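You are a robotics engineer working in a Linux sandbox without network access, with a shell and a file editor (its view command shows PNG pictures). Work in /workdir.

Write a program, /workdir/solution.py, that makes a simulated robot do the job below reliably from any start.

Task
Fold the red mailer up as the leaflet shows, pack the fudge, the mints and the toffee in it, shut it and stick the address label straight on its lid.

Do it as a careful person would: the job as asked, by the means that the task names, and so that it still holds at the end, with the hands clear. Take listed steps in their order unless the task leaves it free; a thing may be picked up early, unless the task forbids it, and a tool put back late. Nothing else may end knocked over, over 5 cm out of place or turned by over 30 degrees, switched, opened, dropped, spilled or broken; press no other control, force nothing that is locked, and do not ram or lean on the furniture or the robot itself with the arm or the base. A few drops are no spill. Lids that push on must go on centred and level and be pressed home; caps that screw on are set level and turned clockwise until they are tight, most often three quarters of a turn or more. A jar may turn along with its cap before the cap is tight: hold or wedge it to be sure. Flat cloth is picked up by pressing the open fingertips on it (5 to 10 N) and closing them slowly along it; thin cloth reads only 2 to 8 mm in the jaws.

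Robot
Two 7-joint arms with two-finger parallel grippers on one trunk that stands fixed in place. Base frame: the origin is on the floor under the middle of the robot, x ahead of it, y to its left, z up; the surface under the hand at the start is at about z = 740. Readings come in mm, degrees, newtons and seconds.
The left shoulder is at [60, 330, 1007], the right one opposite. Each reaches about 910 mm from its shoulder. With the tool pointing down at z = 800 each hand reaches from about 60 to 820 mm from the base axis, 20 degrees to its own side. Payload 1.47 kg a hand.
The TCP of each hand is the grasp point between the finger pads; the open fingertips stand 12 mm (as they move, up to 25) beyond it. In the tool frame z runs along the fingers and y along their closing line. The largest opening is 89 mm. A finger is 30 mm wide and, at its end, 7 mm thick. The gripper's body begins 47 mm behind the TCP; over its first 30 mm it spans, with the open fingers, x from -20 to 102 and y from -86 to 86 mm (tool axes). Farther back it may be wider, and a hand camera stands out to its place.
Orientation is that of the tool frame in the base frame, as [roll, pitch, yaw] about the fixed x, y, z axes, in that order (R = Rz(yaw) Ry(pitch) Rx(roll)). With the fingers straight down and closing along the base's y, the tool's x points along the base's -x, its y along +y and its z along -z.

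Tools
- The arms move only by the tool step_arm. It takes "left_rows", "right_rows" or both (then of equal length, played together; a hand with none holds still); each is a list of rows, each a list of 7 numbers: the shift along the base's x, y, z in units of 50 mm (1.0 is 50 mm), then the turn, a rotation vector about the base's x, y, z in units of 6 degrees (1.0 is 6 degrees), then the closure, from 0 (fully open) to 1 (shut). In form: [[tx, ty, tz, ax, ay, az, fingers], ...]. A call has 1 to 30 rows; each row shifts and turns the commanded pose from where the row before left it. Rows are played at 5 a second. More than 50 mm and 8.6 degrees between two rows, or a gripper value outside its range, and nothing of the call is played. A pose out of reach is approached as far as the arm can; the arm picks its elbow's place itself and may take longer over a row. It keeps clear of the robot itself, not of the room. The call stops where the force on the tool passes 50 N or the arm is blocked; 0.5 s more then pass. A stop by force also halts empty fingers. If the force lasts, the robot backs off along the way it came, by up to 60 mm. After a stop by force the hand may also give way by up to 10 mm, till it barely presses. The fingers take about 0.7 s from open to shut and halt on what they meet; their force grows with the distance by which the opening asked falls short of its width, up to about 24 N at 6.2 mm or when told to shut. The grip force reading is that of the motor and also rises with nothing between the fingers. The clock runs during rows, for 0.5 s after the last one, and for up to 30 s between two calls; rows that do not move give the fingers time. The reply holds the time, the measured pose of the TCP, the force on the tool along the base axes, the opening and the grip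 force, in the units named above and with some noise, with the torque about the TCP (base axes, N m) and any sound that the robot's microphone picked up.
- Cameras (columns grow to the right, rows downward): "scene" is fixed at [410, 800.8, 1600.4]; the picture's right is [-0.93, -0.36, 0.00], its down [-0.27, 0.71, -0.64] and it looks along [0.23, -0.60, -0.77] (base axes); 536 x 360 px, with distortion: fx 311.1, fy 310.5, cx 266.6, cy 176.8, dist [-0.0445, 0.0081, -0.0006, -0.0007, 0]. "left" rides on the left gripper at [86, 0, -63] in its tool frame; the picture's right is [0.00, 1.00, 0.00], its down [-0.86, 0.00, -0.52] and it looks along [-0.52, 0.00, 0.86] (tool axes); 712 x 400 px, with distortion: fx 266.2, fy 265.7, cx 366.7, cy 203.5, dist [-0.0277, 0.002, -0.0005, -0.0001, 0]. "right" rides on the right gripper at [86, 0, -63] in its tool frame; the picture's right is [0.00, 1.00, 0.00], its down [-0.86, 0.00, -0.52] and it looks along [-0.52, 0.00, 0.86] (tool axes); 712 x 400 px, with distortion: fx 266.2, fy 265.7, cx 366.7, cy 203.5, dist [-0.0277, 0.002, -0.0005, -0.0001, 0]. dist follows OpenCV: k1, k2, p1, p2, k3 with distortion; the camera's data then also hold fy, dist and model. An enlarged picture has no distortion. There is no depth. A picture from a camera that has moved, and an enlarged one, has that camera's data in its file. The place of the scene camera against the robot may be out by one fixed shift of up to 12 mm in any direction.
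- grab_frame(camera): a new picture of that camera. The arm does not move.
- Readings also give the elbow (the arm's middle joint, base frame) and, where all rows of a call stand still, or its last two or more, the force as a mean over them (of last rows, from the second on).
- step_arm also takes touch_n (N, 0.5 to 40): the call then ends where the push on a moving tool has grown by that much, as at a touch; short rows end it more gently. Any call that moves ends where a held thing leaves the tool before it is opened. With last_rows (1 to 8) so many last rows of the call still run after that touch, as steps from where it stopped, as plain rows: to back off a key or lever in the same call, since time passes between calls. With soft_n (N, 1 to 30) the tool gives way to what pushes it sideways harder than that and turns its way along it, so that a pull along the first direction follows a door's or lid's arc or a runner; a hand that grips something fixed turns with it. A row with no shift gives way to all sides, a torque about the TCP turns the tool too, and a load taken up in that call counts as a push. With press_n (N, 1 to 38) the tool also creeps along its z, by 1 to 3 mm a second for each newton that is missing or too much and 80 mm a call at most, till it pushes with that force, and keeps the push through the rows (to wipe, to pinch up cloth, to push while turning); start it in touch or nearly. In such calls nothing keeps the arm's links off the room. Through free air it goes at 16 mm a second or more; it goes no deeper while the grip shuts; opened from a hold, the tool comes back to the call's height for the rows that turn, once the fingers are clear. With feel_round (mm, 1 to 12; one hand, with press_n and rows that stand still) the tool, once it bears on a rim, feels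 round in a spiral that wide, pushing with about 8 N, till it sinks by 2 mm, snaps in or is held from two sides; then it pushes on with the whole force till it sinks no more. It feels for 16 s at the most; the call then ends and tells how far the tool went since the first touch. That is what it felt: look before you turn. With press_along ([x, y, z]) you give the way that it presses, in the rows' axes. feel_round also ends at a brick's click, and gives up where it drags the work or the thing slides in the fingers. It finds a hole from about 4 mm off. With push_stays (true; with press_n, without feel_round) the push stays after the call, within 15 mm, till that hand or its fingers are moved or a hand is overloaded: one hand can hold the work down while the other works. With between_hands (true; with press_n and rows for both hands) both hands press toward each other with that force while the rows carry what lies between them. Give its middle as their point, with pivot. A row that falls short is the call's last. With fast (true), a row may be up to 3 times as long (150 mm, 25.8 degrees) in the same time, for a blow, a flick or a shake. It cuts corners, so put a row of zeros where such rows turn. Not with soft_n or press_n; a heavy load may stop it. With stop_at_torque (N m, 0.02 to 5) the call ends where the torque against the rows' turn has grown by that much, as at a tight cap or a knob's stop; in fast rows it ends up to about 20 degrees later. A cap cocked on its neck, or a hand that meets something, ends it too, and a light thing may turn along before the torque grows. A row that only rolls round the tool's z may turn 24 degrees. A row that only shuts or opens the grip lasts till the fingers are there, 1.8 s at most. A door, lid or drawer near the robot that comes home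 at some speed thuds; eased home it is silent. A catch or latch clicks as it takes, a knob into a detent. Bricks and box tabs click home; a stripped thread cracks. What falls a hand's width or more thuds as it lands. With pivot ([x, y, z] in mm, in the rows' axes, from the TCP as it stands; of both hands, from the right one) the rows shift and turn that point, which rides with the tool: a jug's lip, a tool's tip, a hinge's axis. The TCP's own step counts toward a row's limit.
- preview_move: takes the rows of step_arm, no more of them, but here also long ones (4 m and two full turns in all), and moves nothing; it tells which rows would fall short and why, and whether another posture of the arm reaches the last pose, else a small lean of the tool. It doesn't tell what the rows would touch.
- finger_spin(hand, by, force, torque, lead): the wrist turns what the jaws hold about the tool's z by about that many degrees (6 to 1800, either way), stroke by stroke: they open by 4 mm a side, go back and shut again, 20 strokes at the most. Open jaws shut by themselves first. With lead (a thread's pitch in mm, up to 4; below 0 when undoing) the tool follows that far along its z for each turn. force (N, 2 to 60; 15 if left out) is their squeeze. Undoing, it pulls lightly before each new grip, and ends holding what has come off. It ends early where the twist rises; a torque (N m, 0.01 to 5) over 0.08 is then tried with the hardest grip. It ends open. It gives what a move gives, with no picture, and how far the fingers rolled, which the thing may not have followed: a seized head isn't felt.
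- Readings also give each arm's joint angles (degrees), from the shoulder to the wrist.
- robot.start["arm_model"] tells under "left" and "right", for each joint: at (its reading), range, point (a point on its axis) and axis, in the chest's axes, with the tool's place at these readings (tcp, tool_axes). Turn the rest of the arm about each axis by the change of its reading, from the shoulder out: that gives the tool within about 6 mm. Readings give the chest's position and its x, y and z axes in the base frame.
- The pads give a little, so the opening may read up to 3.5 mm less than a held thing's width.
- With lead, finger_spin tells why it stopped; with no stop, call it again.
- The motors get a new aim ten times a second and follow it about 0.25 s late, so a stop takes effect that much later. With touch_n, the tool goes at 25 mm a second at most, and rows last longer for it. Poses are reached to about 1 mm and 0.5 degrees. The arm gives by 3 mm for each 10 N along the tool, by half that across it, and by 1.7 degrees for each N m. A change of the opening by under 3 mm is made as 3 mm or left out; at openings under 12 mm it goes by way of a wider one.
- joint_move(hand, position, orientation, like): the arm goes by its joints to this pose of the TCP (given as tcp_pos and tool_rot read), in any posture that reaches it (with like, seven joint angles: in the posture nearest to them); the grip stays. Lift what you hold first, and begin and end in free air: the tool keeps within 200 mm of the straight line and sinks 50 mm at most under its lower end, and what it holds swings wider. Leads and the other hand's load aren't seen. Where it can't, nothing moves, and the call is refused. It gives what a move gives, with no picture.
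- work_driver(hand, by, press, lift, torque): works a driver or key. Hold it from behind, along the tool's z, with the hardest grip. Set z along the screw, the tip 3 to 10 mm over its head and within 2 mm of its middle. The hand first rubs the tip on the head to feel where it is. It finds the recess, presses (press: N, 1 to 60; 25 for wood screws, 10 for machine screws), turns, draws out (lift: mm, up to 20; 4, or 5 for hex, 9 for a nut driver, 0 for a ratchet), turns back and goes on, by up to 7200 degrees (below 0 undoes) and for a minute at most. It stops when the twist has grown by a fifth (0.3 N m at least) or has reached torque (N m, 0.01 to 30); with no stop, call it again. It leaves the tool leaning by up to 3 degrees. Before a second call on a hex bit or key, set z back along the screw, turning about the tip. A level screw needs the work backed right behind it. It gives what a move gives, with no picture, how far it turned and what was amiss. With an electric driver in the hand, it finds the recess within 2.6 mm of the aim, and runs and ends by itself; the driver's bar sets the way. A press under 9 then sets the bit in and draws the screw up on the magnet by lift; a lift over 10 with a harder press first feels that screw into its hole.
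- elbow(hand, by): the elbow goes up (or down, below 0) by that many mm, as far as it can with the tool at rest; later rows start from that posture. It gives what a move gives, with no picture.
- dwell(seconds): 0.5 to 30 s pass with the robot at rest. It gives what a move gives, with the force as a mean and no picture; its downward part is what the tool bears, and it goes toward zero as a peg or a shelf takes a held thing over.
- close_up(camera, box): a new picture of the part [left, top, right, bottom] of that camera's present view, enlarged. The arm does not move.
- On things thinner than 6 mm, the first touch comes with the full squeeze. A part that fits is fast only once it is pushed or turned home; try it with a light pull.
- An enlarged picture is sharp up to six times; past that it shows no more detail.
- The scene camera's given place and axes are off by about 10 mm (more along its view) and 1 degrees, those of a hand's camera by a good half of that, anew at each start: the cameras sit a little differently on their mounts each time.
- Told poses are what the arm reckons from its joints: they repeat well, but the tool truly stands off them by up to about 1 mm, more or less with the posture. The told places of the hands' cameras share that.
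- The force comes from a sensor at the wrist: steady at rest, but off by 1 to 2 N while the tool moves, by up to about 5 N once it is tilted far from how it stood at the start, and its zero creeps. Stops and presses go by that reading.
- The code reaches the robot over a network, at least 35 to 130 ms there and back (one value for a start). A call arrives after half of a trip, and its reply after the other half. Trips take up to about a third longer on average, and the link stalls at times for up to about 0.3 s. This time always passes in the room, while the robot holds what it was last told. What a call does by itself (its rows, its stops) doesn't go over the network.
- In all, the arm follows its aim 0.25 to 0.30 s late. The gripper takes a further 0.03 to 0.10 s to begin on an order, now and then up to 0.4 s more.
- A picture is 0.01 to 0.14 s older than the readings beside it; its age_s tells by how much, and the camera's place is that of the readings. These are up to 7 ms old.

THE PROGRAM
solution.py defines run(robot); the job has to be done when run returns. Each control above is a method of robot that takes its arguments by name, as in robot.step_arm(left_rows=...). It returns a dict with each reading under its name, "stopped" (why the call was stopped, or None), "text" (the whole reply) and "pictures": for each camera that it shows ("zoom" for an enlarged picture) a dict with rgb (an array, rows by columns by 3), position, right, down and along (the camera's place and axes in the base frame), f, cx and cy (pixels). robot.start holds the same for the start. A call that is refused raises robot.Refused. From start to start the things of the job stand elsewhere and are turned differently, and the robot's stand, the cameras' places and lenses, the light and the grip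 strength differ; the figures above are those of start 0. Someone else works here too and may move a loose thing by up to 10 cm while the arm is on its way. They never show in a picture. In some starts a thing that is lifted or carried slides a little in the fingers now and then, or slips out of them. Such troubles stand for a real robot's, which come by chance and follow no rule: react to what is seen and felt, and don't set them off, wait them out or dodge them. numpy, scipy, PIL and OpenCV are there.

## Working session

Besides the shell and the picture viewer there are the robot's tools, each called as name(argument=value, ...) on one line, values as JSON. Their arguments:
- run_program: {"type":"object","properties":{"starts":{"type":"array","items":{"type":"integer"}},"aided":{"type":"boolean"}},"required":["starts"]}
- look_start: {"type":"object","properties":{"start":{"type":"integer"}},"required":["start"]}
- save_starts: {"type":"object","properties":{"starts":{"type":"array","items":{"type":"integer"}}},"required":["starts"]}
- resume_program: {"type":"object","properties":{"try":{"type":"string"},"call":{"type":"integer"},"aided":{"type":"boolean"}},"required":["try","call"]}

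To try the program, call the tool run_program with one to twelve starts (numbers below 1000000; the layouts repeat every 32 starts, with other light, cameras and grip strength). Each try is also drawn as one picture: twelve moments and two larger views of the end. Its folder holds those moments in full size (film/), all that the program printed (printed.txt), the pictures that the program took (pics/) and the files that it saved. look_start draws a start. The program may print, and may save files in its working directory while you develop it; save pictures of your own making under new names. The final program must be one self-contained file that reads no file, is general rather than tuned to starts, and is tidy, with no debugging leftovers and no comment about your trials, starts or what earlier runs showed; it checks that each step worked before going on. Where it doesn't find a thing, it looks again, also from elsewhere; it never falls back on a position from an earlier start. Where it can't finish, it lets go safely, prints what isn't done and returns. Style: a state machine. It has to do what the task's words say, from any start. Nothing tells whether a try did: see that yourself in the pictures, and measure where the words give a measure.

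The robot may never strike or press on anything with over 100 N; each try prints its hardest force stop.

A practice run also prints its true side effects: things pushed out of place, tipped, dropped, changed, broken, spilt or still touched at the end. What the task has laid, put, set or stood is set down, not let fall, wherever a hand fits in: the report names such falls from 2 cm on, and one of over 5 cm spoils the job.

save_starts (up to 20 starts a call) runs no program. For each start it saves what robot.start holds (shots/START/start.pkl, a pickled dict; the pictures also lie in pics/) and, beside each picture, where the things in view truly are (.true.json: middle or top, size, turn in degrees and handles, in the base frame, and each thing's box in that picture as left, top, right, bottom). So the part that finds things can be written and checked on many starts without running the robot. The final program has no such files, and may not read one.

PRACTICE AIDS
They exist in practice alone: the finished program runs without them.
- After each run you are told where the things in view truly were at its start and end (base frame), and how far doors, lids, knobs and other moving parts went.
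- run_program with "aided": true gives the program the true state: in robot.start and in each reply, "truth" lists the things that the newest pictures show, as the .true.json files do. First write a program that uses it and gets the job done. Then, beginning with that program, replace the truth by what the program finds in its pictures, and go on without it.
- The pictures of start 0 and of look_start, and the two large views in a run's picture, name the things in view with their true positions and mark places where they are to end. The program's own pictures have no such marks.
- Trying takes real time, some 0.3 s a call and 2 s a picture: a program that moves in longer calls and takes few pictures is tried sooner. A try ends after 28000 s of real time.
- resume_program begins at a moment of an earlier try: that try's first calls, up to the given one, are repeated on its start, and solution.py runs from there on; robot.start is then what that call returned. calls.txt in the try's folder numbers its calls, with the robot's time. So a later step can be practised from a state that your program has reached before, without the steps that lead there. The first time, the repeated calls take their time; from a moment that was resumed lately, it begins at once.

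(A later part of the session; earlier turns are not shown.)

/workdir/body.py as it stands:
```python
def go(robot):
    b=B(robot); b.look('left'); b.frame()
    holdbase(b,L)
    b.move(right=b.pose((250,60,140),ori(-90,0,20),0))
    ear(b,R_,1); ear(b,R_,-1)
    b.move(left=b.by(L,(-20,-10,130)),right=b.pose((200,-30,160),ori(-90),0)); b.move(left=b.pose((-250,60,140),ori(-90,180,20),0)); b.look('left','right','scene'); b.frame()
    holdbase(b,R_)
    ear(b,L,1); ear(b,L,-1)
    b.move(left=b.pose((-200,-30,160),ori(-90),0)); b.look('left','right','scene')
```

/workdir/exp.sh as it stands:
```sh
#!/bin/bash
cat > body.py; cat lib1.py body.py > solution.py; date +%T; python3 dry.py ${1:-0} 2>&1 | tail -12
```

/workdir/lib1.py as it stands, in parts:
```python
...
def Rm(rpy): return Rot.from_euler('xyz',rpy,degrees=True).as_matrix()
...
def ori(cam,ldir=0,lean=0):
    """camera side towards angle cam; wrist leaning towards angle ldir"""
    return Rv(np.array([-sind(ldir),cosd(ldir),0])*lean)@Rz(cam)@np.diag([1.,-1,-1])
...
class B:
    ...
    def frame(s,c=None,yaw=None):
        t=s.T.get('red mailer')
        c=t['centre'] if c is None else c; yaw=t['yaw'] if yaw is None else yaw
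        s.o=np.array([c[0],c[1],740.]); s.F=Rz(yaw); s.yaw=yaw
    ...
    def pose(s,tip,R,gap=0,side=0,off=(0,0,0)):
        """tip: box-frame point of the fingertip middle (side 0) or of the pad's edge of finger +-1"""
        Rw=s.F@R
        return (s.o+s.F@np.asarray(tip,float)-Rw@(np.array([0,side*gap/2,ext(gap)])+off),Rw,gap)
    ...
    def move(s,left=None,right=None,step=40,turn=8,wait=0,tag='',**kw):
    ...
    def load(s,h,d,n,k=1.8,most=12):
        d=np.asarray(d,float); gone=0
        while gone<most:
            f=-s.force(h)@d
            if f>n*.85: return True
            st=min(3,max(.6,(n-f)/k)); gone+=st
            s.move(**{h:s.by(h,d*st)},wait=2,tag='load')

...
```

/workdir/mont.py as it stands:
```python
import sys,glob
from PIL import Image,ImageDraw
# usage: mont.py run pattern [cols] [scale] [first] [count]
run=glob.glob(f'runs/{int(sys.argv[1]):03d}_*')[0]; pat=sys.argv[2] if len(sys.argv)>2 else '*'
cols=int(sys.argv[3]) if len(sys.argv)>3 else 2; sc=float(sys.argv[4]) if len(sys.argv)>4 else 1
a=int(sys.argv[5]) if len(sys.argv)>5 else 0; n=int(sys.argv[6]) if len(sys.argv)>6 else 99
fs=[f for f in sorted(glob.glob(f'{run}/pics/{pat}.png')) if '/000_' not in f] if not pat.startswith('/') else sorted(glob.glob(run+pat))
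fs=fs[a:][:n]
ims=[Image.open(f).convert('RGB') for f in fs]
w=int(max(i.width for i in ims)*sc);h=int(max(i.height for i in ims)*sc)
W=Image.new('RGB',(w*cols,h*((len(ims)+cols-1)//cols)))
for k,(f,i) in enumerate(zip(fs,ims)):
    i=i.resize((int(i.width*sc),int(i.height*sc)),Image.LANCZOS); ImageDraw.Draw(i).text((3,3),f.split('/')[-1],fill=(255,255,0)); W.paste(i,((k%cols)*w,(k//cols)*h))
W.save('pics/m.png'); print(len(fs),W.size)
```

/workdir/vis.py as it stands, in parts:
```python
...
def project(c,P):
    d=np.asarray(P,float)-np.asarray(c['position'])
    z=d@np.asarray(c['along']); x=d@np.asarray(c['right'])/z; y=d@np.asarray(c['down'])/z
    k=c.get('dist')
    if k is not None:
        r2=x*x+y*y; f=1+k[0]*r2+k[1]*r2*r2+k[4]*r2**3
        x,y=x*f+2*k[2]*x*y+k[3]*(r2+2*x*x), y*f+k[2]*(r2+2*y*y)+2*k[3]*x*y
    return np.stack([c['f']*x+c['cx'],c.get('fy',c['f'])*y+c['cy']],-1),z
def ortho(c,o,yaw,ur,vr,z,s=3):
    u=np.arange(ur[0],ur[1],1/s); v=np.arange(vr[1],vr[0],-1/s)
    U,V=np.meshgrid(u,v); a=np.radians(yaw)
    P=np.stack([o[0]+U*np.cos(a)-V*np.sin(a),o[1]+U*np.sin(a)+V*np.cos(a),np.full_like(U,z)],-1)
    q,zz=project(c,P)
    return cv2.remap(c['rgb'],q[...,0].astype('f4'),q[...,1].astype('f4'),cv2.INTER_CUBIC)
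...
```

View /workdir/pics/m.png

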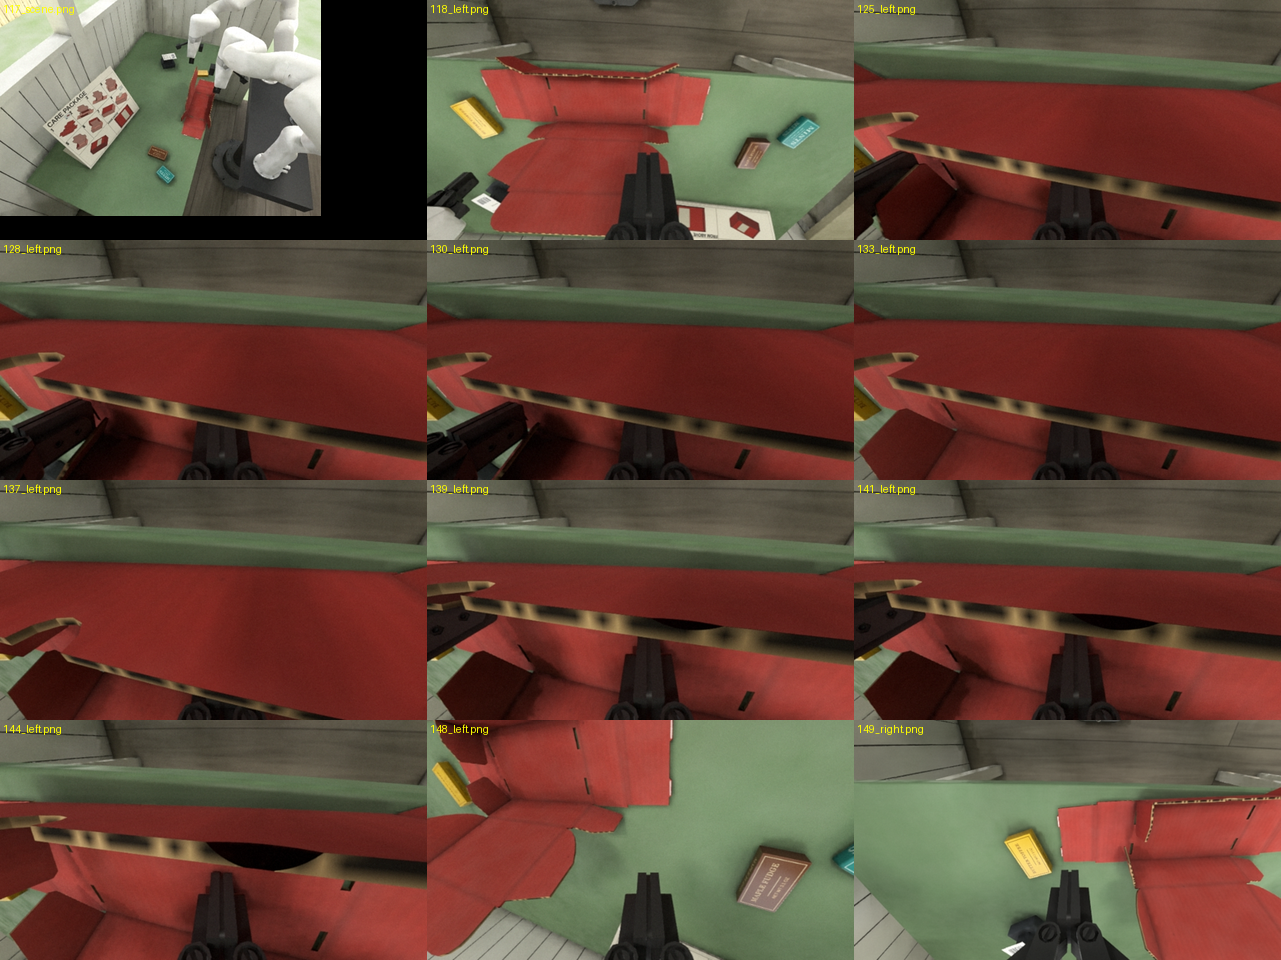

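View /workdir/runs/026_start0/film.png

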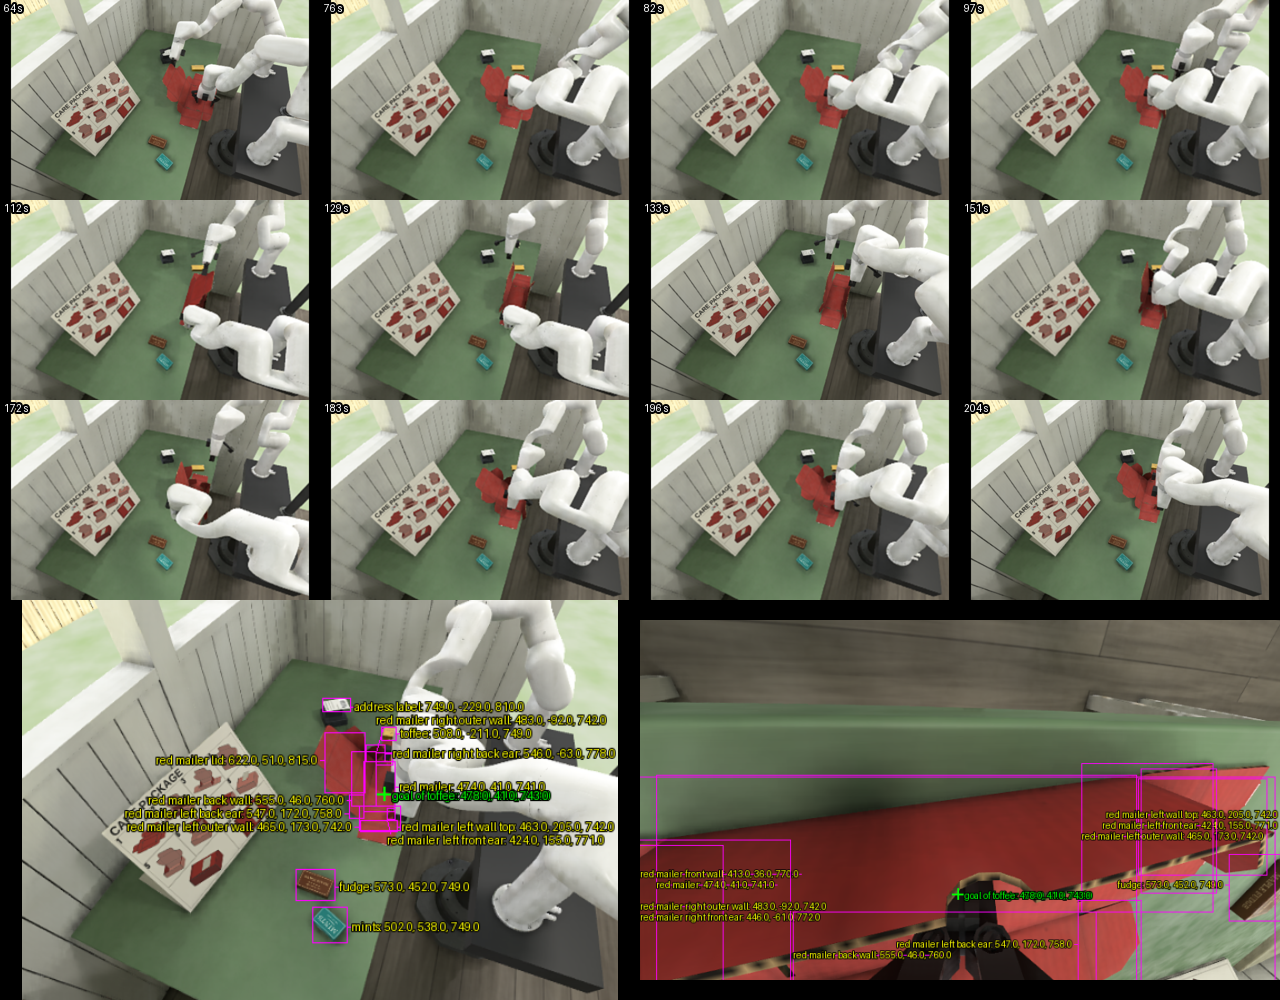

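```bash
cd /workdir; ./exp.sh 0 <<'E'
def go(robot):
    b=B(robot); b.frame((0,0),0)
    out=[]
    b.move(left=b.pose((430,230,250),ori(90,90,59),88.7),right=b.pose((430,-130,200),ori(180),0))
    for cam in (90,180):
        for gap in (0,30,60,88.7):
            p=b.pose((430,-130,200),ori(cam),0)
            b.move(right=(p[0],p[1],gap),wait=4)
            r=robot.close_up(camera='left',box=[266,60,466,300])
            out.append((cam,gap,r['pictures']['zoom'],b.last['right_tcp_pos'],b.last['right_tool_rot'],b.last['right_finger_gap']))
    pickle.dump(out,open('grip.pkl','wb'))
E
```

```text
18:32:53
Traceback (most recent call last):
  File "/workdir/dry.py", line 32, in <module>
    with contextlib.redirect_stdout(io.StringIO()): S.run(f)
                                                    ~~~~~^^^
  File "/workdir/solution.py", line 116, in run
    try: go(robot)
         ~~^^^^^^^
  File "/workdir/solution.py", line 213, in go
    out.append((cam,gap,r['pictures']['zoom'],b.last['right_tcp_pos'],b.last['right_tool_rot'],b.last['right_finger_gap']))
                        ~~~~~~~~~~~~~^^^^^^^^
KeyError: 'zoom'
```

run_program(starts=[0])

```text
start 0: the program ran to its end; ended at 28 s after 18 calls; force stops 0; side effects: none; picture: runs/027_start0/film.png
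truly, at the start (base frame, mm): red mailer middle [525.0, 89.0, 741.0], turned -85.0 degrees; fudge middle [573.0, 452.0, 749.0], turned 178.0 degrees; red mailer inside top [529.0, 90.0, 743.0], turned -85.0 degrees; mints middle [502.0, 538.0, 749.0], turned -22.0 degrees; toffee middle [504.0, -200.0, 749.0], turned -159.0 degrees; address label middle [749.0, -229.0, 810.0], turned -56.0 degrees; red mailer right wall top middle [540.0, -75.0, 741.0], turned to 0.0 degrees (shut 90.0, open 0.0); red mailer right outer wall middle [537.0, -43.0, 741.0], turned to -0.0 degrees (shut 90.0, open 0.0); red mailer right inner wall middle [543.0, -107.0, 741.0], turned to 0.0 degrees (shut 90.0, open 0.0); red mailer right back ear middle [623.0, -28.0, 741.0], turned to 0.0 degrees (shut 90.0, open 0.0); red mailer right front ear middle [450.0, -44.0, 741.0], turned to -0.0 degrees (shut 90.0, open 0.0); red mailer left front ear middle [426.0, 206.0, 741.0], turned to -0.0 degrees (shut 90.0, open 0.0); red mailer right lid wing middle [710.0, -7.0, 741.0], turned to 0.0 degrees (shut 90.0, open 0.0); red mailer back wall middle [612.0, 97.0, 741.0], turned to -0.0 degrees (shut 90.0, open 0.0); red mailer front wall middle [437.0, 81.0, 741.0], turned to 0.0 degrees (shut 90.0, open 0.0); red mailer left inner wall middle [506.0, 285.0, 741.0], turned to 0.0 degrees (shut 90.0, open 0.0)
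truly, at the end (base frame, mm): red mailer middle [525.0, 89.0, 741.0], turned -85.0 degrees; fudge middle [573.0, 452.0, 749.0], turned 178.0 degrees; red mailer inside top [529.0, 90.0, 743.0], turned -85.0 degrees; mints middle [502.0, 538.0, 749.0], turned -22.0 degrees; toffee middle [504.0, -200.0, 749.0], turned -159.0 degrees; address label middle [749.0, -229.0, 810.0], turned -56.0 degrees; red mailer right front ear middle [450.0, -44.0, 741.0], turned to -0.0 degrees (shut 90.0, open 0.0); red mailer right inner wall middle [543.0, -107.0, 741.0], turned to 0.0 degrees (shut 90.0, open 0.0); red mailer right wall top middle [540.0, -75.0, 741.0], turned to 0.0 degrees (shut 90.0, open 0.0); red mailer left front ear middle [426.0, 206.0, 741.0], turned to -0.0 degrees (shut 90.0, open 0.0); red mailer right outer wall middle [537.0, -43.0, 741.0], turned to -0.0 degrees (shut 90.0, open 0.0); red mailer left wall top middle [509.0, 253.0, 741.0], turned to 0.0 degrees (shut 90.0, open 0.0); red mailer left outer wall middle [512.0, 221.0, 741.0], turned to -0.0 degrees (shut 90.0, open 0.0); red mailer left inner wall middle [506.0, 285.0, 741.0], turned to 0.0 degrees (shut 90.0, open 0.0); red mailer front wall middle [437.0, 81.0, 741.0], turned to 0.0 degrees (shut 90.0, open 0.0); red mailer left back ear middle [599.0, 223.0, 741.0], turned to 0.0 degrees (shut 90.0, open 0.0)
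truly, parts that move: red mailer right wall top turns from 90 (shut) to 0 (open) degrees: 0 at the start, 0 to 0 on the way, 0 at the end; red mailer right outer wall turns from 90 (shut) to 0 (open) degrees: -0 at the start, -0 to -0 on the way, -0 at the end; red mailer right inner wall turns from 90 (shut) to 0 (open) degrees: 0 at the start, 0 to 0 on the way, 0 at the end; red mailer right back ear turns from 90 (shut) to 0 (open) degrees: 0 at the start, 0 to 0 on the way, 0 at the end; red mailer right front ear turns from 90 (shut) to 0 (open) degrees: -0 at the start, -0 to -0 on the way, -0 at the end; red mailer left front ear turns from 90 (shut) to 0 (open) degrees: -0 at the start, -0 to -0 on the way, -0 at the end; red mailer right lid wing turns from 90 (shut) to 0 (open) degrees: 0 at the start, 0 to 0 on the way, 0 at the end; red mailer back wall turns from 90 (shut) to 0 (open) degrees: -0 at the start, -0 to -0 on the way, -0 at the end
```

```bash
cd /workdir; cat > /tmp/g.py <<'E'
import pickle,numpy as np,cv2,sys
sys.path.insert(0,'/workdir')
from vis import project
from lib1 import Rm
from PIL import Image
out=pickle.load(open('runs/027_start0/grip.pkl','rb'))
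ims=[]
for cam,gap,c,p,rot,g in out:
    if cam==90 and gap in (30,60): continue
    R=Rm(rot); ax=R[:,1] if cam==90 else R[:,0]
    s=2; a=np.arange(-100,130 if cam==180 else 100,1/s); z=np.arange(-260,40,1/s)
    A,Z=np.meshgrid(a,z); P=np.array(p)+A[...,None]*ax+Z[...,None]*R[:,2]
    q,_=project(c,P); im=cv2.remap(c['rgb'],q[...,0].astype('f4'),q[...,1].astype('f4'),cv2.INTER_CUBIC)
    im=(255*(im/255.)**.6).astype('u1')
    for i in range(-100,131,20):
        for j in range(-260,41,20): cv2.circle(im,(int((i+100)*s),int((j+260)*s)),1,(255,0,0) if i and j else (0,255,255),-1)
        cv2.putText(im,str(i),(int((i+100)*s)-10,595),0,.35,(255,255,0))
    for j in range(-240,41,20): cv2.putText(im,str(j),(0,int((j+260)*s)+4),0,.35,(255,0,255))
    cv2.putText(im,f'{cam} {gap}',(150,15),0,.5,(255,0,0))
    ims.append((cam,gap,im))
print([(c,g) for c,g,_ in ims])
Image.fromarray(np.hstack([i for c,g,i in ims[:3]])).save('pics/a.png')
E
sed -i 's/if cam==90 and gap in (30,60): continue/if cam==180 and gap!=0: continue/; s/ims\[:3\]/ims/' /tmp/g.py; python3 /tmp/g.py
```

```text
[(90, 0), (90, 30), (90, 60), (90, 88.7), (180, 0)]
```

View /workdir/pics/a.png

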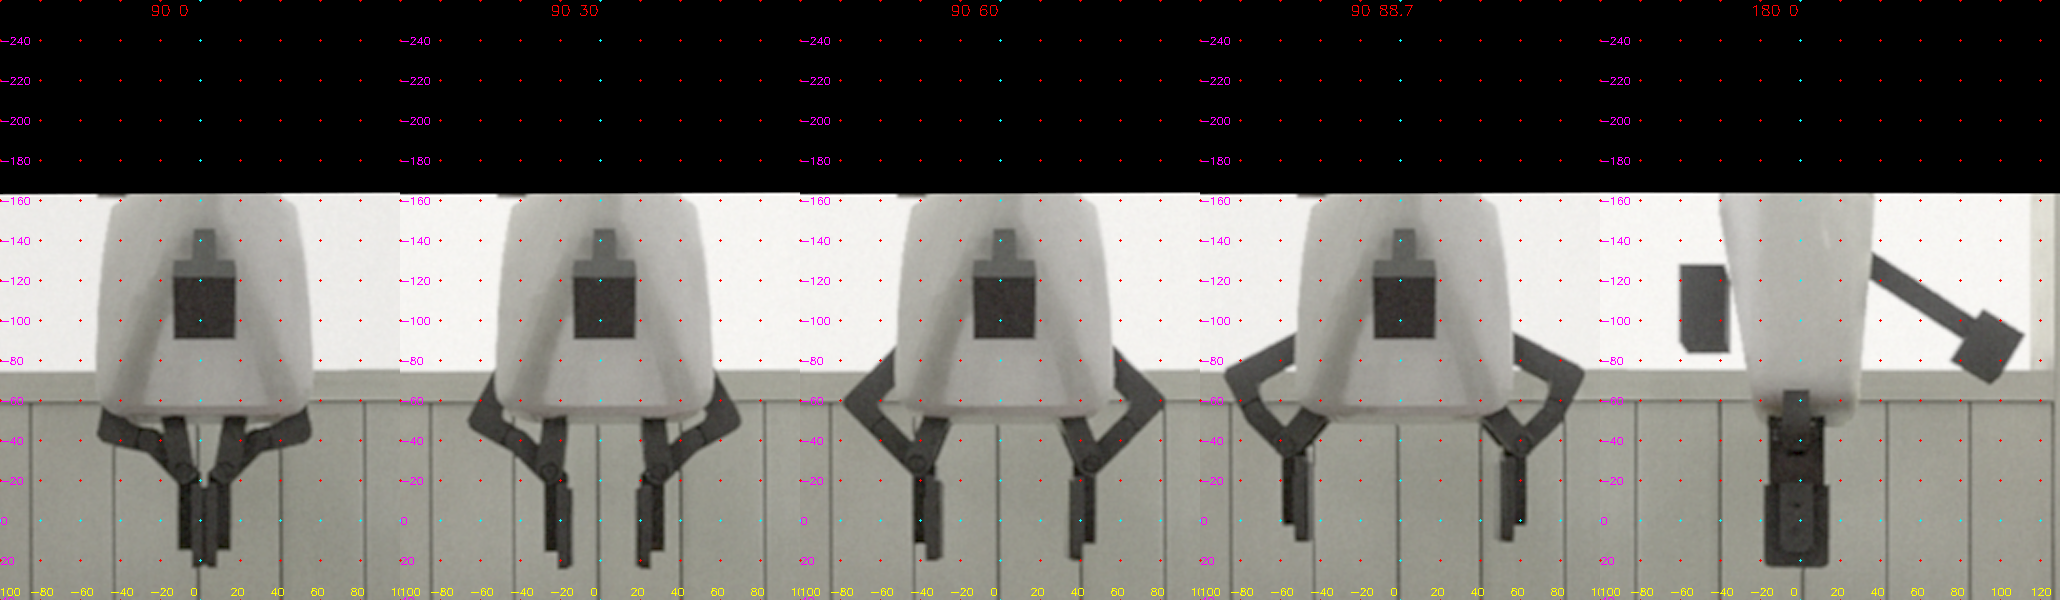

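```bash
cd /workdir; python3 mont.py 27 '*' 4 0.5; ls runs/027_start0/film | head -20
```

```text
8 (1424, 398)
00_0s.png
01_0s.png
02_7s.png
03_7s.png
04_12s.png
05_12s.png
06_19s.png
07_19s.png
08_24s.png
09_24s.png
10_28s.png
11_28s.png
```

View /workdir/runs/027_start0/film.png

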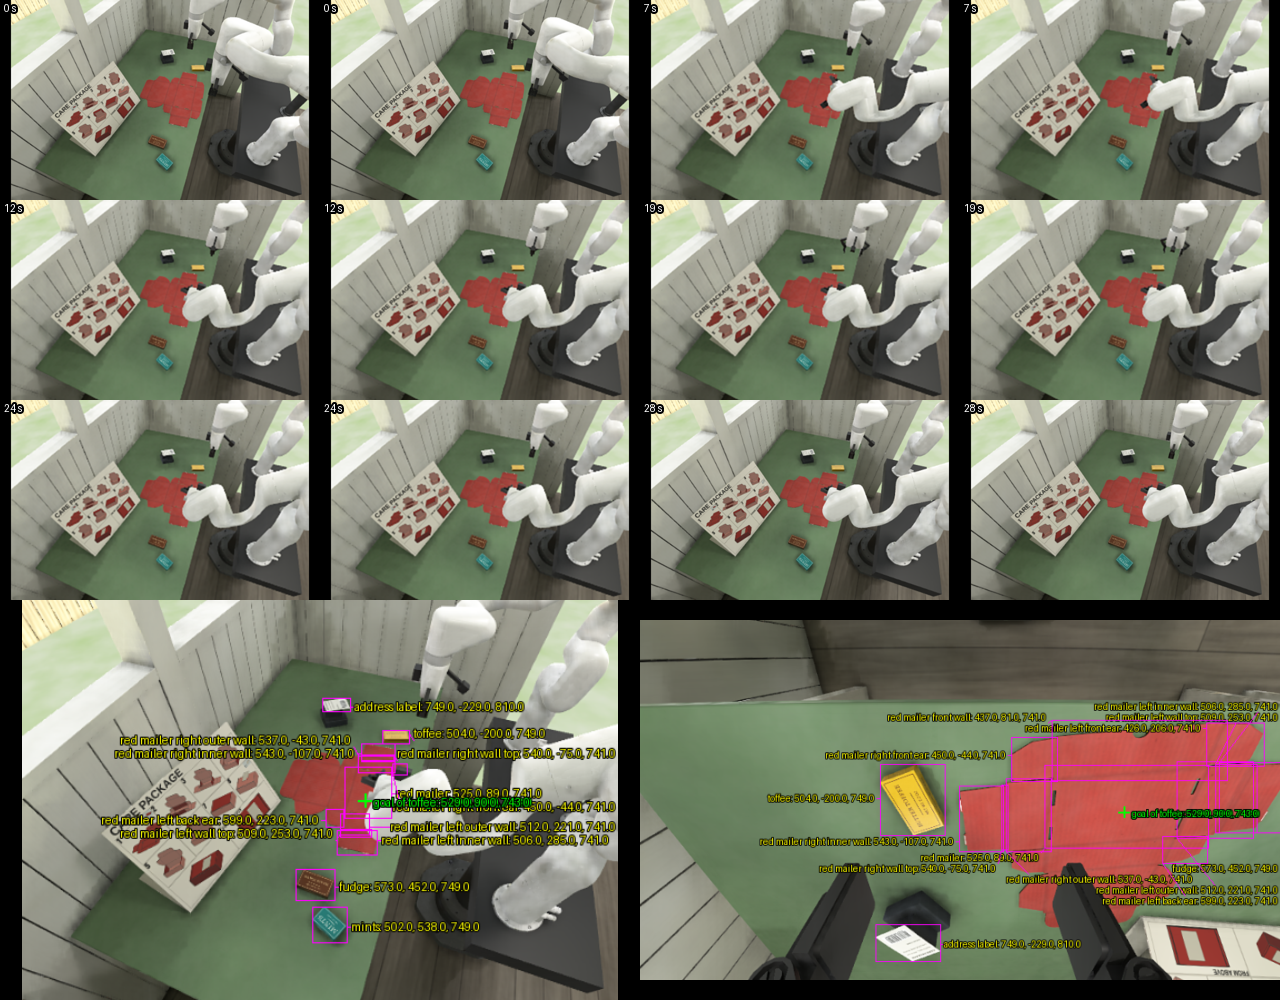

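```bash
cd /workdir; cat tedge.py; python3 tedge.py 2>&1 | tail -8; python3 - <<'E'
from PIL import Image
W=Image.new('RGB',(536*3,720))
for k,s in enumerate((4,16,17,21,29,1)): W.paste(Image.open(f'shots/{s}/pics/000_scene.png'),((k%3)*536,(k//3)*360))
W.save('pics/a.png')
E
```

```text
from vis import *
import pickle
ims=[]
for s in range(32):
    d=pickle.load(open(f'shots/{s}/start.pkl','rb'))
    ur=(-750,750);vr=(200,1200)
    o=None
    for c in ('scene','left','right'):
        p=d['pictures'][c]
        im=ortho(p,(0,0),-90,ur,vr,740,s=.3)
        if o is None: o=im
        else:
            # only pixels inside the view
            U,V=np.meshgrid(np.arange(ur[0],ur[1],1/.3),np.arange(vr[1],vr[0],-1/.3))
            q,z=project(p,np.stack([V,-U,np.full_like(U,740)],-1))
            ok=(z>50)&(q[...,0]>40)&(q[...,0]<670)&(q[...,1]>0)&(q[...,1]<270)&(np.hypot(U+p['position'][1],V-p['position'][0])<600)
            o[ok]=im[ok]
    for x in range(300,1200,100): cv2.line(o,(0,int((1200-x)*.3)),(8,int((1200-x)*.3)),(255,255,0)); cv2.putText(o,str(x),(9,int((1200-x)*.3)+3),0,.3,(255,255,0))
    cv2.line(o,(225,290),(225,300),(255,255,0))
    cv2.putText(o,str(s),(400,20),0,.6,(255,255,255),2)
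    ims.append(o)
for k in range(2):
    Image.fromarray(np.vstack([np.hstack(ims[k*16+i*4:k*16+i*4+4]) for i in range(4)])).save(f'pics/top{k}.png')
```

View /workdir/pics/a.png

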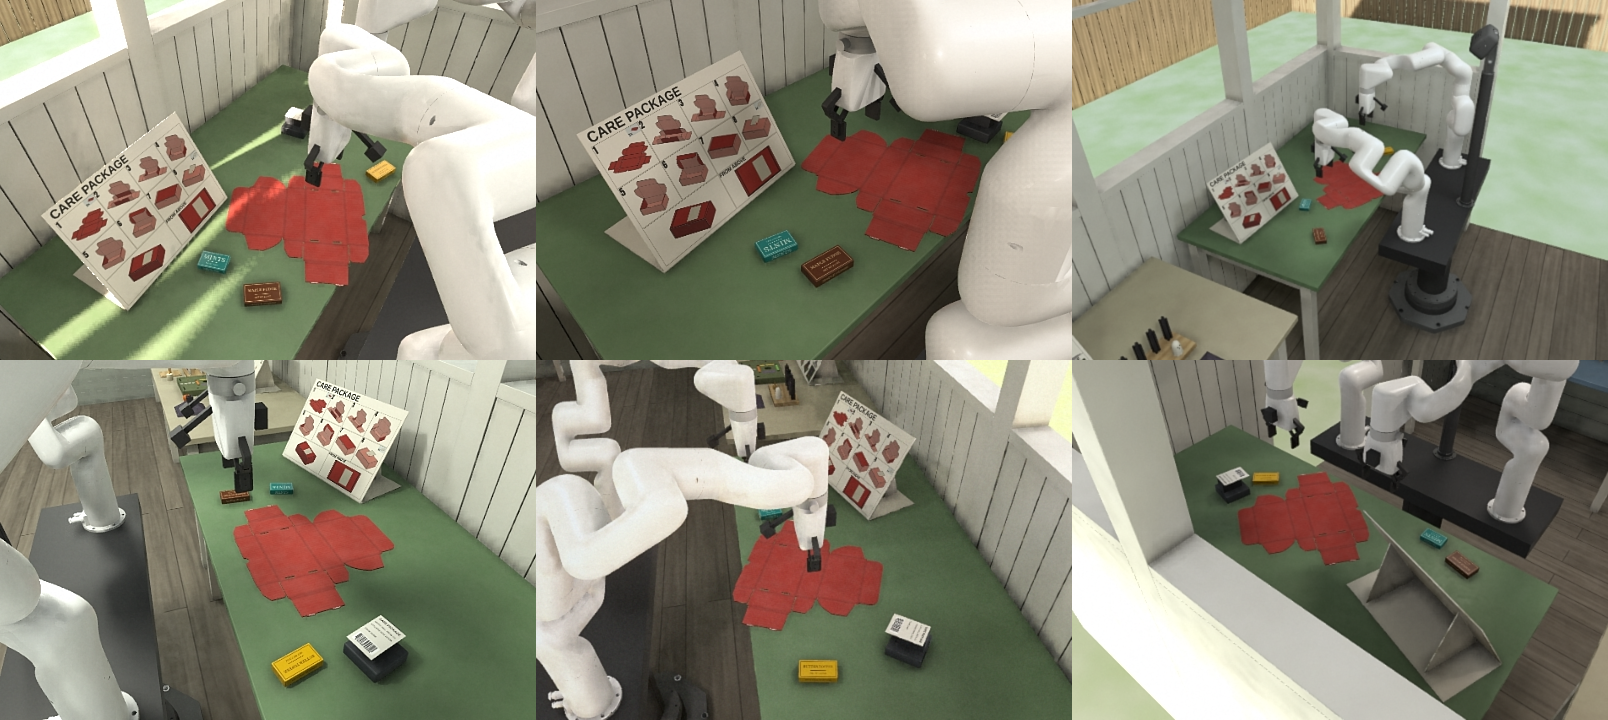

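```bash
cd /workdir; cat > /tmp/e.py <<'E'
import sys; sys.path.insert(0,'/workdir')
from vis import *
import pickle
ims=[]
for s in (1,4,13,16,17,22,26,30,21,29,7,14):
    d=pickle.load(open(f'shots/{s}/start.pkl','rb'))
    ur=(-500,500);vr=(-100,600); sc=.5
    o=ortho(d['pictures']['scene'],(0,0),-90,ur,vr,740,s=sc)
    for x in range(0,600,50): cv2.line(o,(0,int((600-x)*sc)),(500,int((600-x)*sc)),(255,255,0) if x%100==0 else (0,200,255)) if x in(150,200,300) else 0; cv2.putText(o,str(x),(9,int((600-x)*sc)+3),0,.3,(255,0,255))
    cv2.putText(o,str(s),(400,20),0,.6,(255,255,255),2)
    ims.append(o)
Image.fromarray(np.vstack([np.hstack(ims[i*4:i*4+4]) for i in range(3)])).save('pics/a.png')
E
python3 /tmp/e.py
```

```text
(no output)
```

View /workdir/pics/a.png

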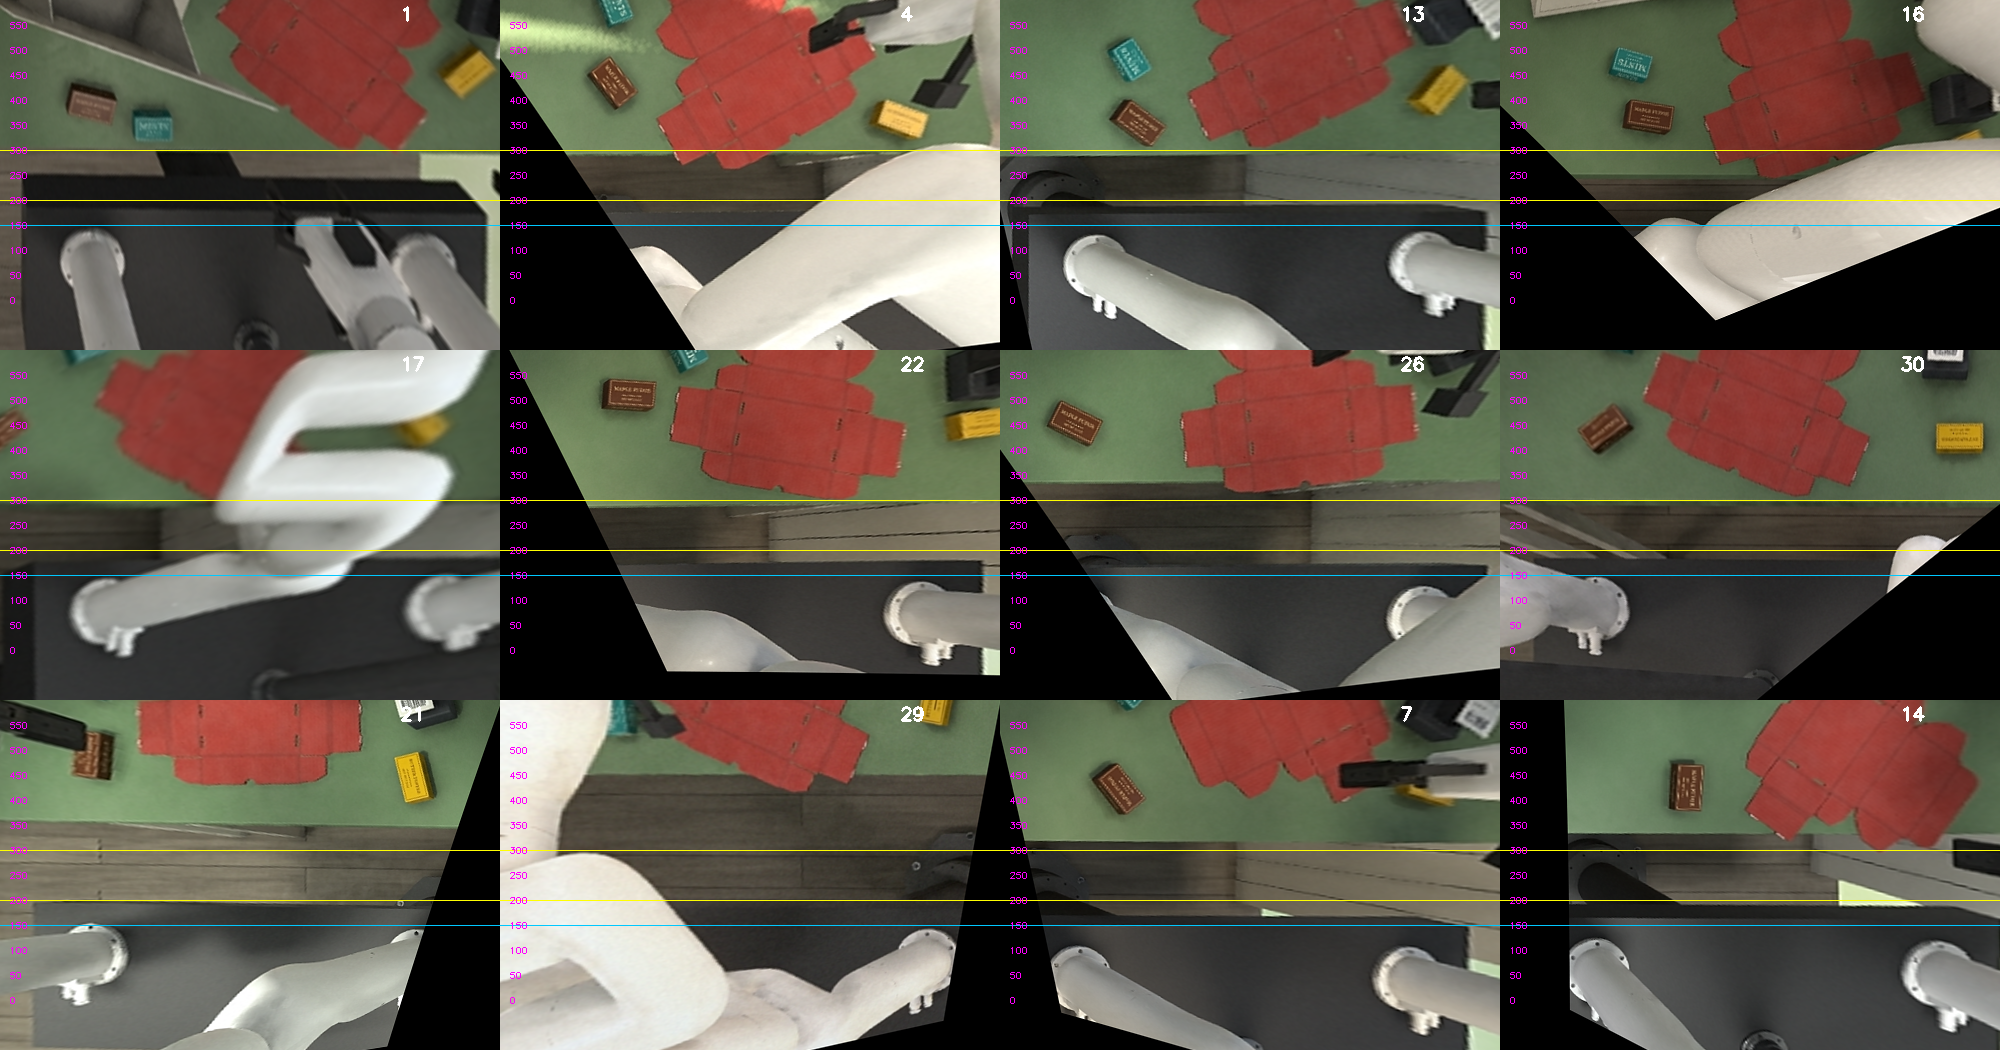

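```bash
cd /workdir; cat > geo.py <<'E'
"""offline clearance model: gripper (boxes) against the mailer's panels (point clouds), in the box frame"""
import numpy as np, math, cv2
from scipy.spatial.transform import Rotation as Rot
def Rv(v): return Rot.from_rotvec(np.radians(np.asarray(v,float))).as_matrix()
def ext(gap): return 55*math.sqrt(1-((gap-18)/110)**2)-30.55
def tool(cam,lu=0,lv=0): return Rv([-lv,lu,0])@Rv([0,0,cam])@np.diag([1.,-1,-1])
def fill(poly,st=3):
    poly=np.array(poly,'f4'); lo,hi=poly.min(0),poly.max(0)
    g=np.stack(np.meshgrid(np.arange(lo[0],hi[0],st*1.5),np.arange(lo[1],hi[1],st*1.5)),-1).reshape(-1,2)
    g=[p for p in g if cv2.pointPolygonTest(poly,(float(p[0]),float(p[1])),False)>=0]
    for a,b in zip(poly,np.roll(poly,-1,0)): g+=list(np.linspace(a,b,int(np.linalg.norm(b-a)/2)+2))
    return np.array(g)
SH={ # (along hinge, away from hinge)
 'base':[(-103.2,-59),(103.2,-59),(103.2,59),(-103.2,59)],
 'wall':[(-99.8,0),(99.8,0),(99.8,58),(-99.8,58)],
 'ear':[(3,0),(56,0),(56,40),(44,54),(3,54)],
 'lid':[(-91.5,0),(91.5,0),(91.5,114.3),(-91.5,114.3)],
 'wing':[(3,0),(106,0),(101,30),(89,48),(49,48)],
 'flap':[(-86,0),(86,0),(84,35),(68,51.4),(-68,51.4),(-84,35)],
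 'outer':[(-60,0),(60,0),(60,58),(-60,58)],'top':[(-57,0),(57,0),(57,6.8),(-57,6.8)],
 'inner':[(-55,0),(55,0),(52,57),(38,57),(38,60),(-38,60),(-38,57),(-52,57)]}
PT={k:fill(v) for k,v in SH.items()}
def cs(a): return math.cos(math.radians(a)),math.sin(math.radians(a))
def frames(A):
    """name -> (shape, origin, along, away)"""
    g=lambda k:A.get(k,0); U,V,Z=np.eye(3); out={'base':('base',1.4*Z,U,V)}
    def fold(d,n,a): c,s=cs(a); return c*d+s*n,c*n-s*d
    for nm,sg in (('front',-1),('back',1)):
        o=np.array([0,sg*59,1.4]); d,n=fold(sg*V,Z,g(nm)); out[nm]=('wall',o,U,d)
        for sn,s in (('L',-1),('R',1)):
            out[sn+nm]=('ear',o+s*99.8*U,d,fold(s*U,n,g(sn+nm))[0])
    o=o+58.3*d; d,n=fold(d,n,g('lid')); out['lid']=('lid',o,U,d)
    out['flap']=('flap',o+114.3*d,U,fold(d,n,g('flap'))[0])
    for sn,s in (('L',-1),('R',1)):
        out[sn+'wing']=('wing',o+s*91.5*U,d,fold(s*U,n,g(sn+'wing'))[0])
        p=np.array([s*103.2,0,1.4]); e,m=s*U,Z
        for k,l in (('outer',58),('top',6.8),('inner',57)):
            e,m=fold(e,m,g(sn+k)); out[sn+k]=(k,p,V,e); p=p+l*e
    return out
def panels(A): return {k:o+PT[s][:,:1]*a+PT[s][:,1:]*b for k,(s,o,a,b) in frames(A).items()}
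def parts(gap):
    """name, centre, axes, half sizes in the tool frame, origin at the fingertip middle"""
    e=ext(gap); I=np.eye(3); P=[]
    def box(n,x,y,z): P.append((n,np.array([sum(x),sum(y),sum(z)])/2-[0,0,e],I,np.abs([x[1]-x[0],y[1]-y[0],z[1]-z[0]])/2))
    def bar(n,a,b,w,h,ax):
        a,b=np.array(a,float),np.array(b,float); d=b-a; l=np.linalg.norm(d); d/=l
        P.append((n,(a+b)/2-[0,0,e],np.stack([ax,np.cross(d,ax),d],1),np.array([w,h,l/2+h*.5])))
    el=[np.interp(gap,[0,30,60,88.7],v) for v in ([47,60,73,82],[-43,-50,-60,-72])]
    for s in (-1,1):
        box('pad',(-15,15),(s*gap/2,s*(gap/2+6.5)),(e-41,e))
        box('pad',(-9,9),(s*(gap/2+6.5),s*(gap/2+13)),(e-45,e-8.5))
        k=(0,s*(gap/2+9),e-46)
        bar('link',k,(0,s*el[0],el[1]),13,7,I[0]); bar('link',(0,s*el[0],el[1]),(0,s*42,-85),13,7,I[0]); bar('link',k,(0,s*(14+gap*.15),-60),13,6,I[0])
    box('body',(-24,24),(-52,52),(-48,-80)); box('body',(-31,31),(-52,52),(-80,-120)); box('body',(-38,38),(-48,48),(-120,-165))
    box('wrist',(-42,42),(-42,42),(-165,-290)); box('block',(-60,-30),(-21,21),(-128,-84))
    bar('cam',(101,0,-92),(88,0,-70),15,14,I[1]); bar('cam',(36,0,-126),(95,0,-90),6,6,I[1])
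    return P
def corners(c,A,h): return c+(np.array([[i,j,k] for i in(-1,1) for j in(-1,1) for k in(-1,1)])*h)@A.T
def cloud(tip,R,gap):
    g=np.linspace(-1,1,7); G=np.stack(np.meshgrid(g,g,g),-1).reshape(-1,3); G=G[np.abs(G).max(1)==1]
    return np.vstack([np.asarray(tip)+(c+(G*h)@A.T)@R.T for n,c,A,h in parts(gap)])
def clear(pose,A=None,other=None,pts=None):
    """{(part,panel):distance}"""
    tip,R,gap=pose; pts=dict(pts or panels(A)); out={}
    if other is not None: pts['HAND']=cloud(*other)
    names=list(pts); allp=(np.vstack([pts[k] for k in names])-tip)@R; idx=np.cumsum([0]+[len(pts[k]) for k in names])[:-1]
    for n,c,X,h in parts(gap):
        q=np.abs((allp-c)@X)-h; d=np.linalg.norm(np.maximum(q,0),axis=1)+np.minimum(q.max(1),0)
        for k,m in zip(names,np.minimum.reduceat(d,idx)): out[n,k]=min(out.get((n,k),1e9),m-(0 if k=='HAND' else 1.35))
        out[n,'table']=min(out.get((n,'table'),1e9),(np.asarray(tip)+corners(c,X,h)@R.T)[:,2].min())
    return out
def report(tag,pose,A,other=None,lim=12):
    c=clear(pose,A,other); print(tag,np.round(pose[0]),' '.join(f'{a}/{b}:{d:.1f}' for (a,b),d in sorted(c.items(),key=lambda x:x[1]) if d<lim))
def draw(states,path='pics/g.png',az=(-60,),el=25,s=1.2,size=(420,400)):
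    rows=[]
    for a in az:
        ims=[]
        for A,poses in states:
            ca,sa=cs(a); ce,se=cs(el); w=np.array([ca*ce,sa*ce,se]); r=np.array([-sa,ca,0]); up=np.cross(w,r)
            im=np.full((size[1],size[0],3),255,'u1'); F=[]
            for k,(sh,o,x,y) in frames(A).items():
                P=np.array([o+p[0]*x+p[1]*y for p in SH[sh]]); F.append((-1e3 if P[:,2].max()<4 else P.mean(0)@w,P,(60,60,220)))
            for tip,R,gap in poses:
                for n,c,X,h in parts(gap):
                    if n!='wrist': P=np.asarray(tip)+corners(c,X,h)@R.T; F.append((P.mean(0)@w,P,(70,70,70) if n!='body' else (200,200,200)))
            for d,P,col in sorted(F,key=lambda f:f[0]):
                q=np.stack([size[0]/2+(P@r)*s,size[1]*.8-(P@up)*s],1).astype('i4'); q=cv2.convexHull(q) if len(P)==8 and col[2]!=220 else q
                o=im.copy(); cv2.fillPoly(o,[q],col); im=cv2.addWeighted(o,.6,im,.4,0); cv2.polylines(im,[q],True,(0,0,0))
            ims.append(im)
        rows.append(np.hstack(ims))
    cv2.imwrite(path,np.vstack(rows))
E
cat > /tmp/t.py <<'E'
import sys; sys.path.insert(0,'/workdir')
from geo import *
np.set_printoptions(suppress=True,precision=1)
FING=np.array([[x,y,z] for x,y,z in [(15,6.5,0),(15,6.5,-25),(9,13,-8.5),(9,13,-25)] for x in (x,-x) for y in (y,-y)])
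def against(c,n,R):
    """fingertip so that the finger's foremost corner lies on the face through c with outward normal n"""
    n=np.asarray(n,float); return np.asarray(c,float)+n*(1.35-(FING@R.T@n).min())
def earpose(sg,phi,r=34,z=16):
    if sg>0:
        R=tool(-90,np.interp(phi,[60,90,130,170],[45,32,14,5]),np.interp(phi,[20,60,100,170],[0,-10,-18,-20]))
    else: R=tool(-90,np.interp(phi,[90,170],[10,10]),np.interp(phi,[90,170],[0,8]))
    c,s=cs(phi); tip=against(np.array([99.8+r*c,sg*(60-r*s),z]),[s,sg*c,0],R)
    return tip,R,0
hold=(np.array([-50,-59,18.]),tool(180,-20),3)
A=dict(front=90,back=85,Rfront=-22,Lfront=-22,Rback=-17,Lback=-17)
report('hold',hold,A)
S=[]
for phi in (-50,-17,0,20,40,60,80,100,120,140,160,172):
    A['Rback']=max(phi,-17); p=earpose(1,phi); report(f'back {phi}',p,A,hold)
    if phi in (-17,60,120,172): S.append((dict(A),[p,hold]))
A['Rback']=92
for phi in (-50,-22,0,30,60,90,120,140,160,172):
    A['Rfront']=max(phi,-22); p=earpose(-1,phi); report(f'front {phi}',p,A,hold)
draw(S,az=(-90,0),el=15,s=1)
E
python3 /tmp/t.py
```

```text
hold [-50. -59.  18.] pad/front:0.1 link/front:2.9 pad/base:10.2
back -50 [100. 104.  16.] body/Rwing:1.6 link/Rback:11.2 pad/table:11.4
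back -17 [126.  91.  16.] pad/Rback:-3.4 link/Rback:-0.2 body/Rwing:2.2 link/Rwing:8.8 pad/table:11.4
back 0 [134.  76.  16.] pad/Rback:-2.7 link/Rback:2.3 link/Rwing:5.7 body/Rwing:8.2 pad/Router:8.8 pad/table:11.4
back 20 [138.  64.  16.] pad/Rback:0.0 link/Rwing:8.2 pad/Router:8.7 link/Rback:9.2 pad/table:11.4 body/Rwing:11.6
back 40 [136.  51.  16.] pad/Rback:-0.2 pad/Router:7.7 pad/table:10.2 body/Rwing:10.6
back 60 [129.  37.  16.] pad/Rback:0.6 pad/Router:6.9 pad/table:9.1
back 80 [116.  28.  16.] pad/Rback:0.7 pad/Router:6.5 pad/table:8.8
back 100 [103.  25.  16.] pad/Rback:0.7 pad/Router:5.9 pad/base:7.1 cam/Rfront:7.1 pad/table:8.6
back 120 [94. 24. 16.] pad/Rback:1.4 pad/base:6.7 pad/Router:7.4 pad/table:9.3 cam/Rfront:10.3
back 140 [84. 26. 16.] pad/Rback:1.6 pad/base:7.1 pad/table:9.8
back 160 [74. 33. 16.] pad/Rback:1.3 pad/base:7.6 pad/table:10.1
back 172 [68. 39. 16.] pad/Rback:1.4 pad/back:5.8 pad/base:7.8 block/Rwing:10.1 block/lid:10.3 pad/table:10.3
front -50 [106. -99.  16.] link/Rfront:10.0
front -22 [124. -91.  16.] pad/Rfront:0.1 link/Rfront:0.2
front 0 [134. -76.  16.] pad/Rfront:1.0 link/Rfront:3.0
front 30 [138. -58.  16.] pad/Rfront:1.0 link/Rfront:2.5
front 60 [130. -38.  16.] pad/Rfront:0.7 link/Rfront:2.1
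front 90 [112. -26.  16.] pad/Rfront:0.0 link/Rfront:3.3
front 120 [ 96. -23.  16.] pad/Rfront:-0.5 link/Rfront:2.6 pad/base:11.4 pad/Router:11.4
front 140 [ 85. -25.  16.] pad/Rfront:0.2 link/Rfront:3.7 pad/base:10.9
front 160 [ 74. -32.  16.] pad/Rfront:0.1 link/Rfront:6.0 pad/base:10.4 pad/front:10.8
front 172 [ 68. -39.  16.] pad/Rfront:-0.3 pad/front:4.3 link/Rfront:6.7 pad/base:10.3 link/front:11.5
```

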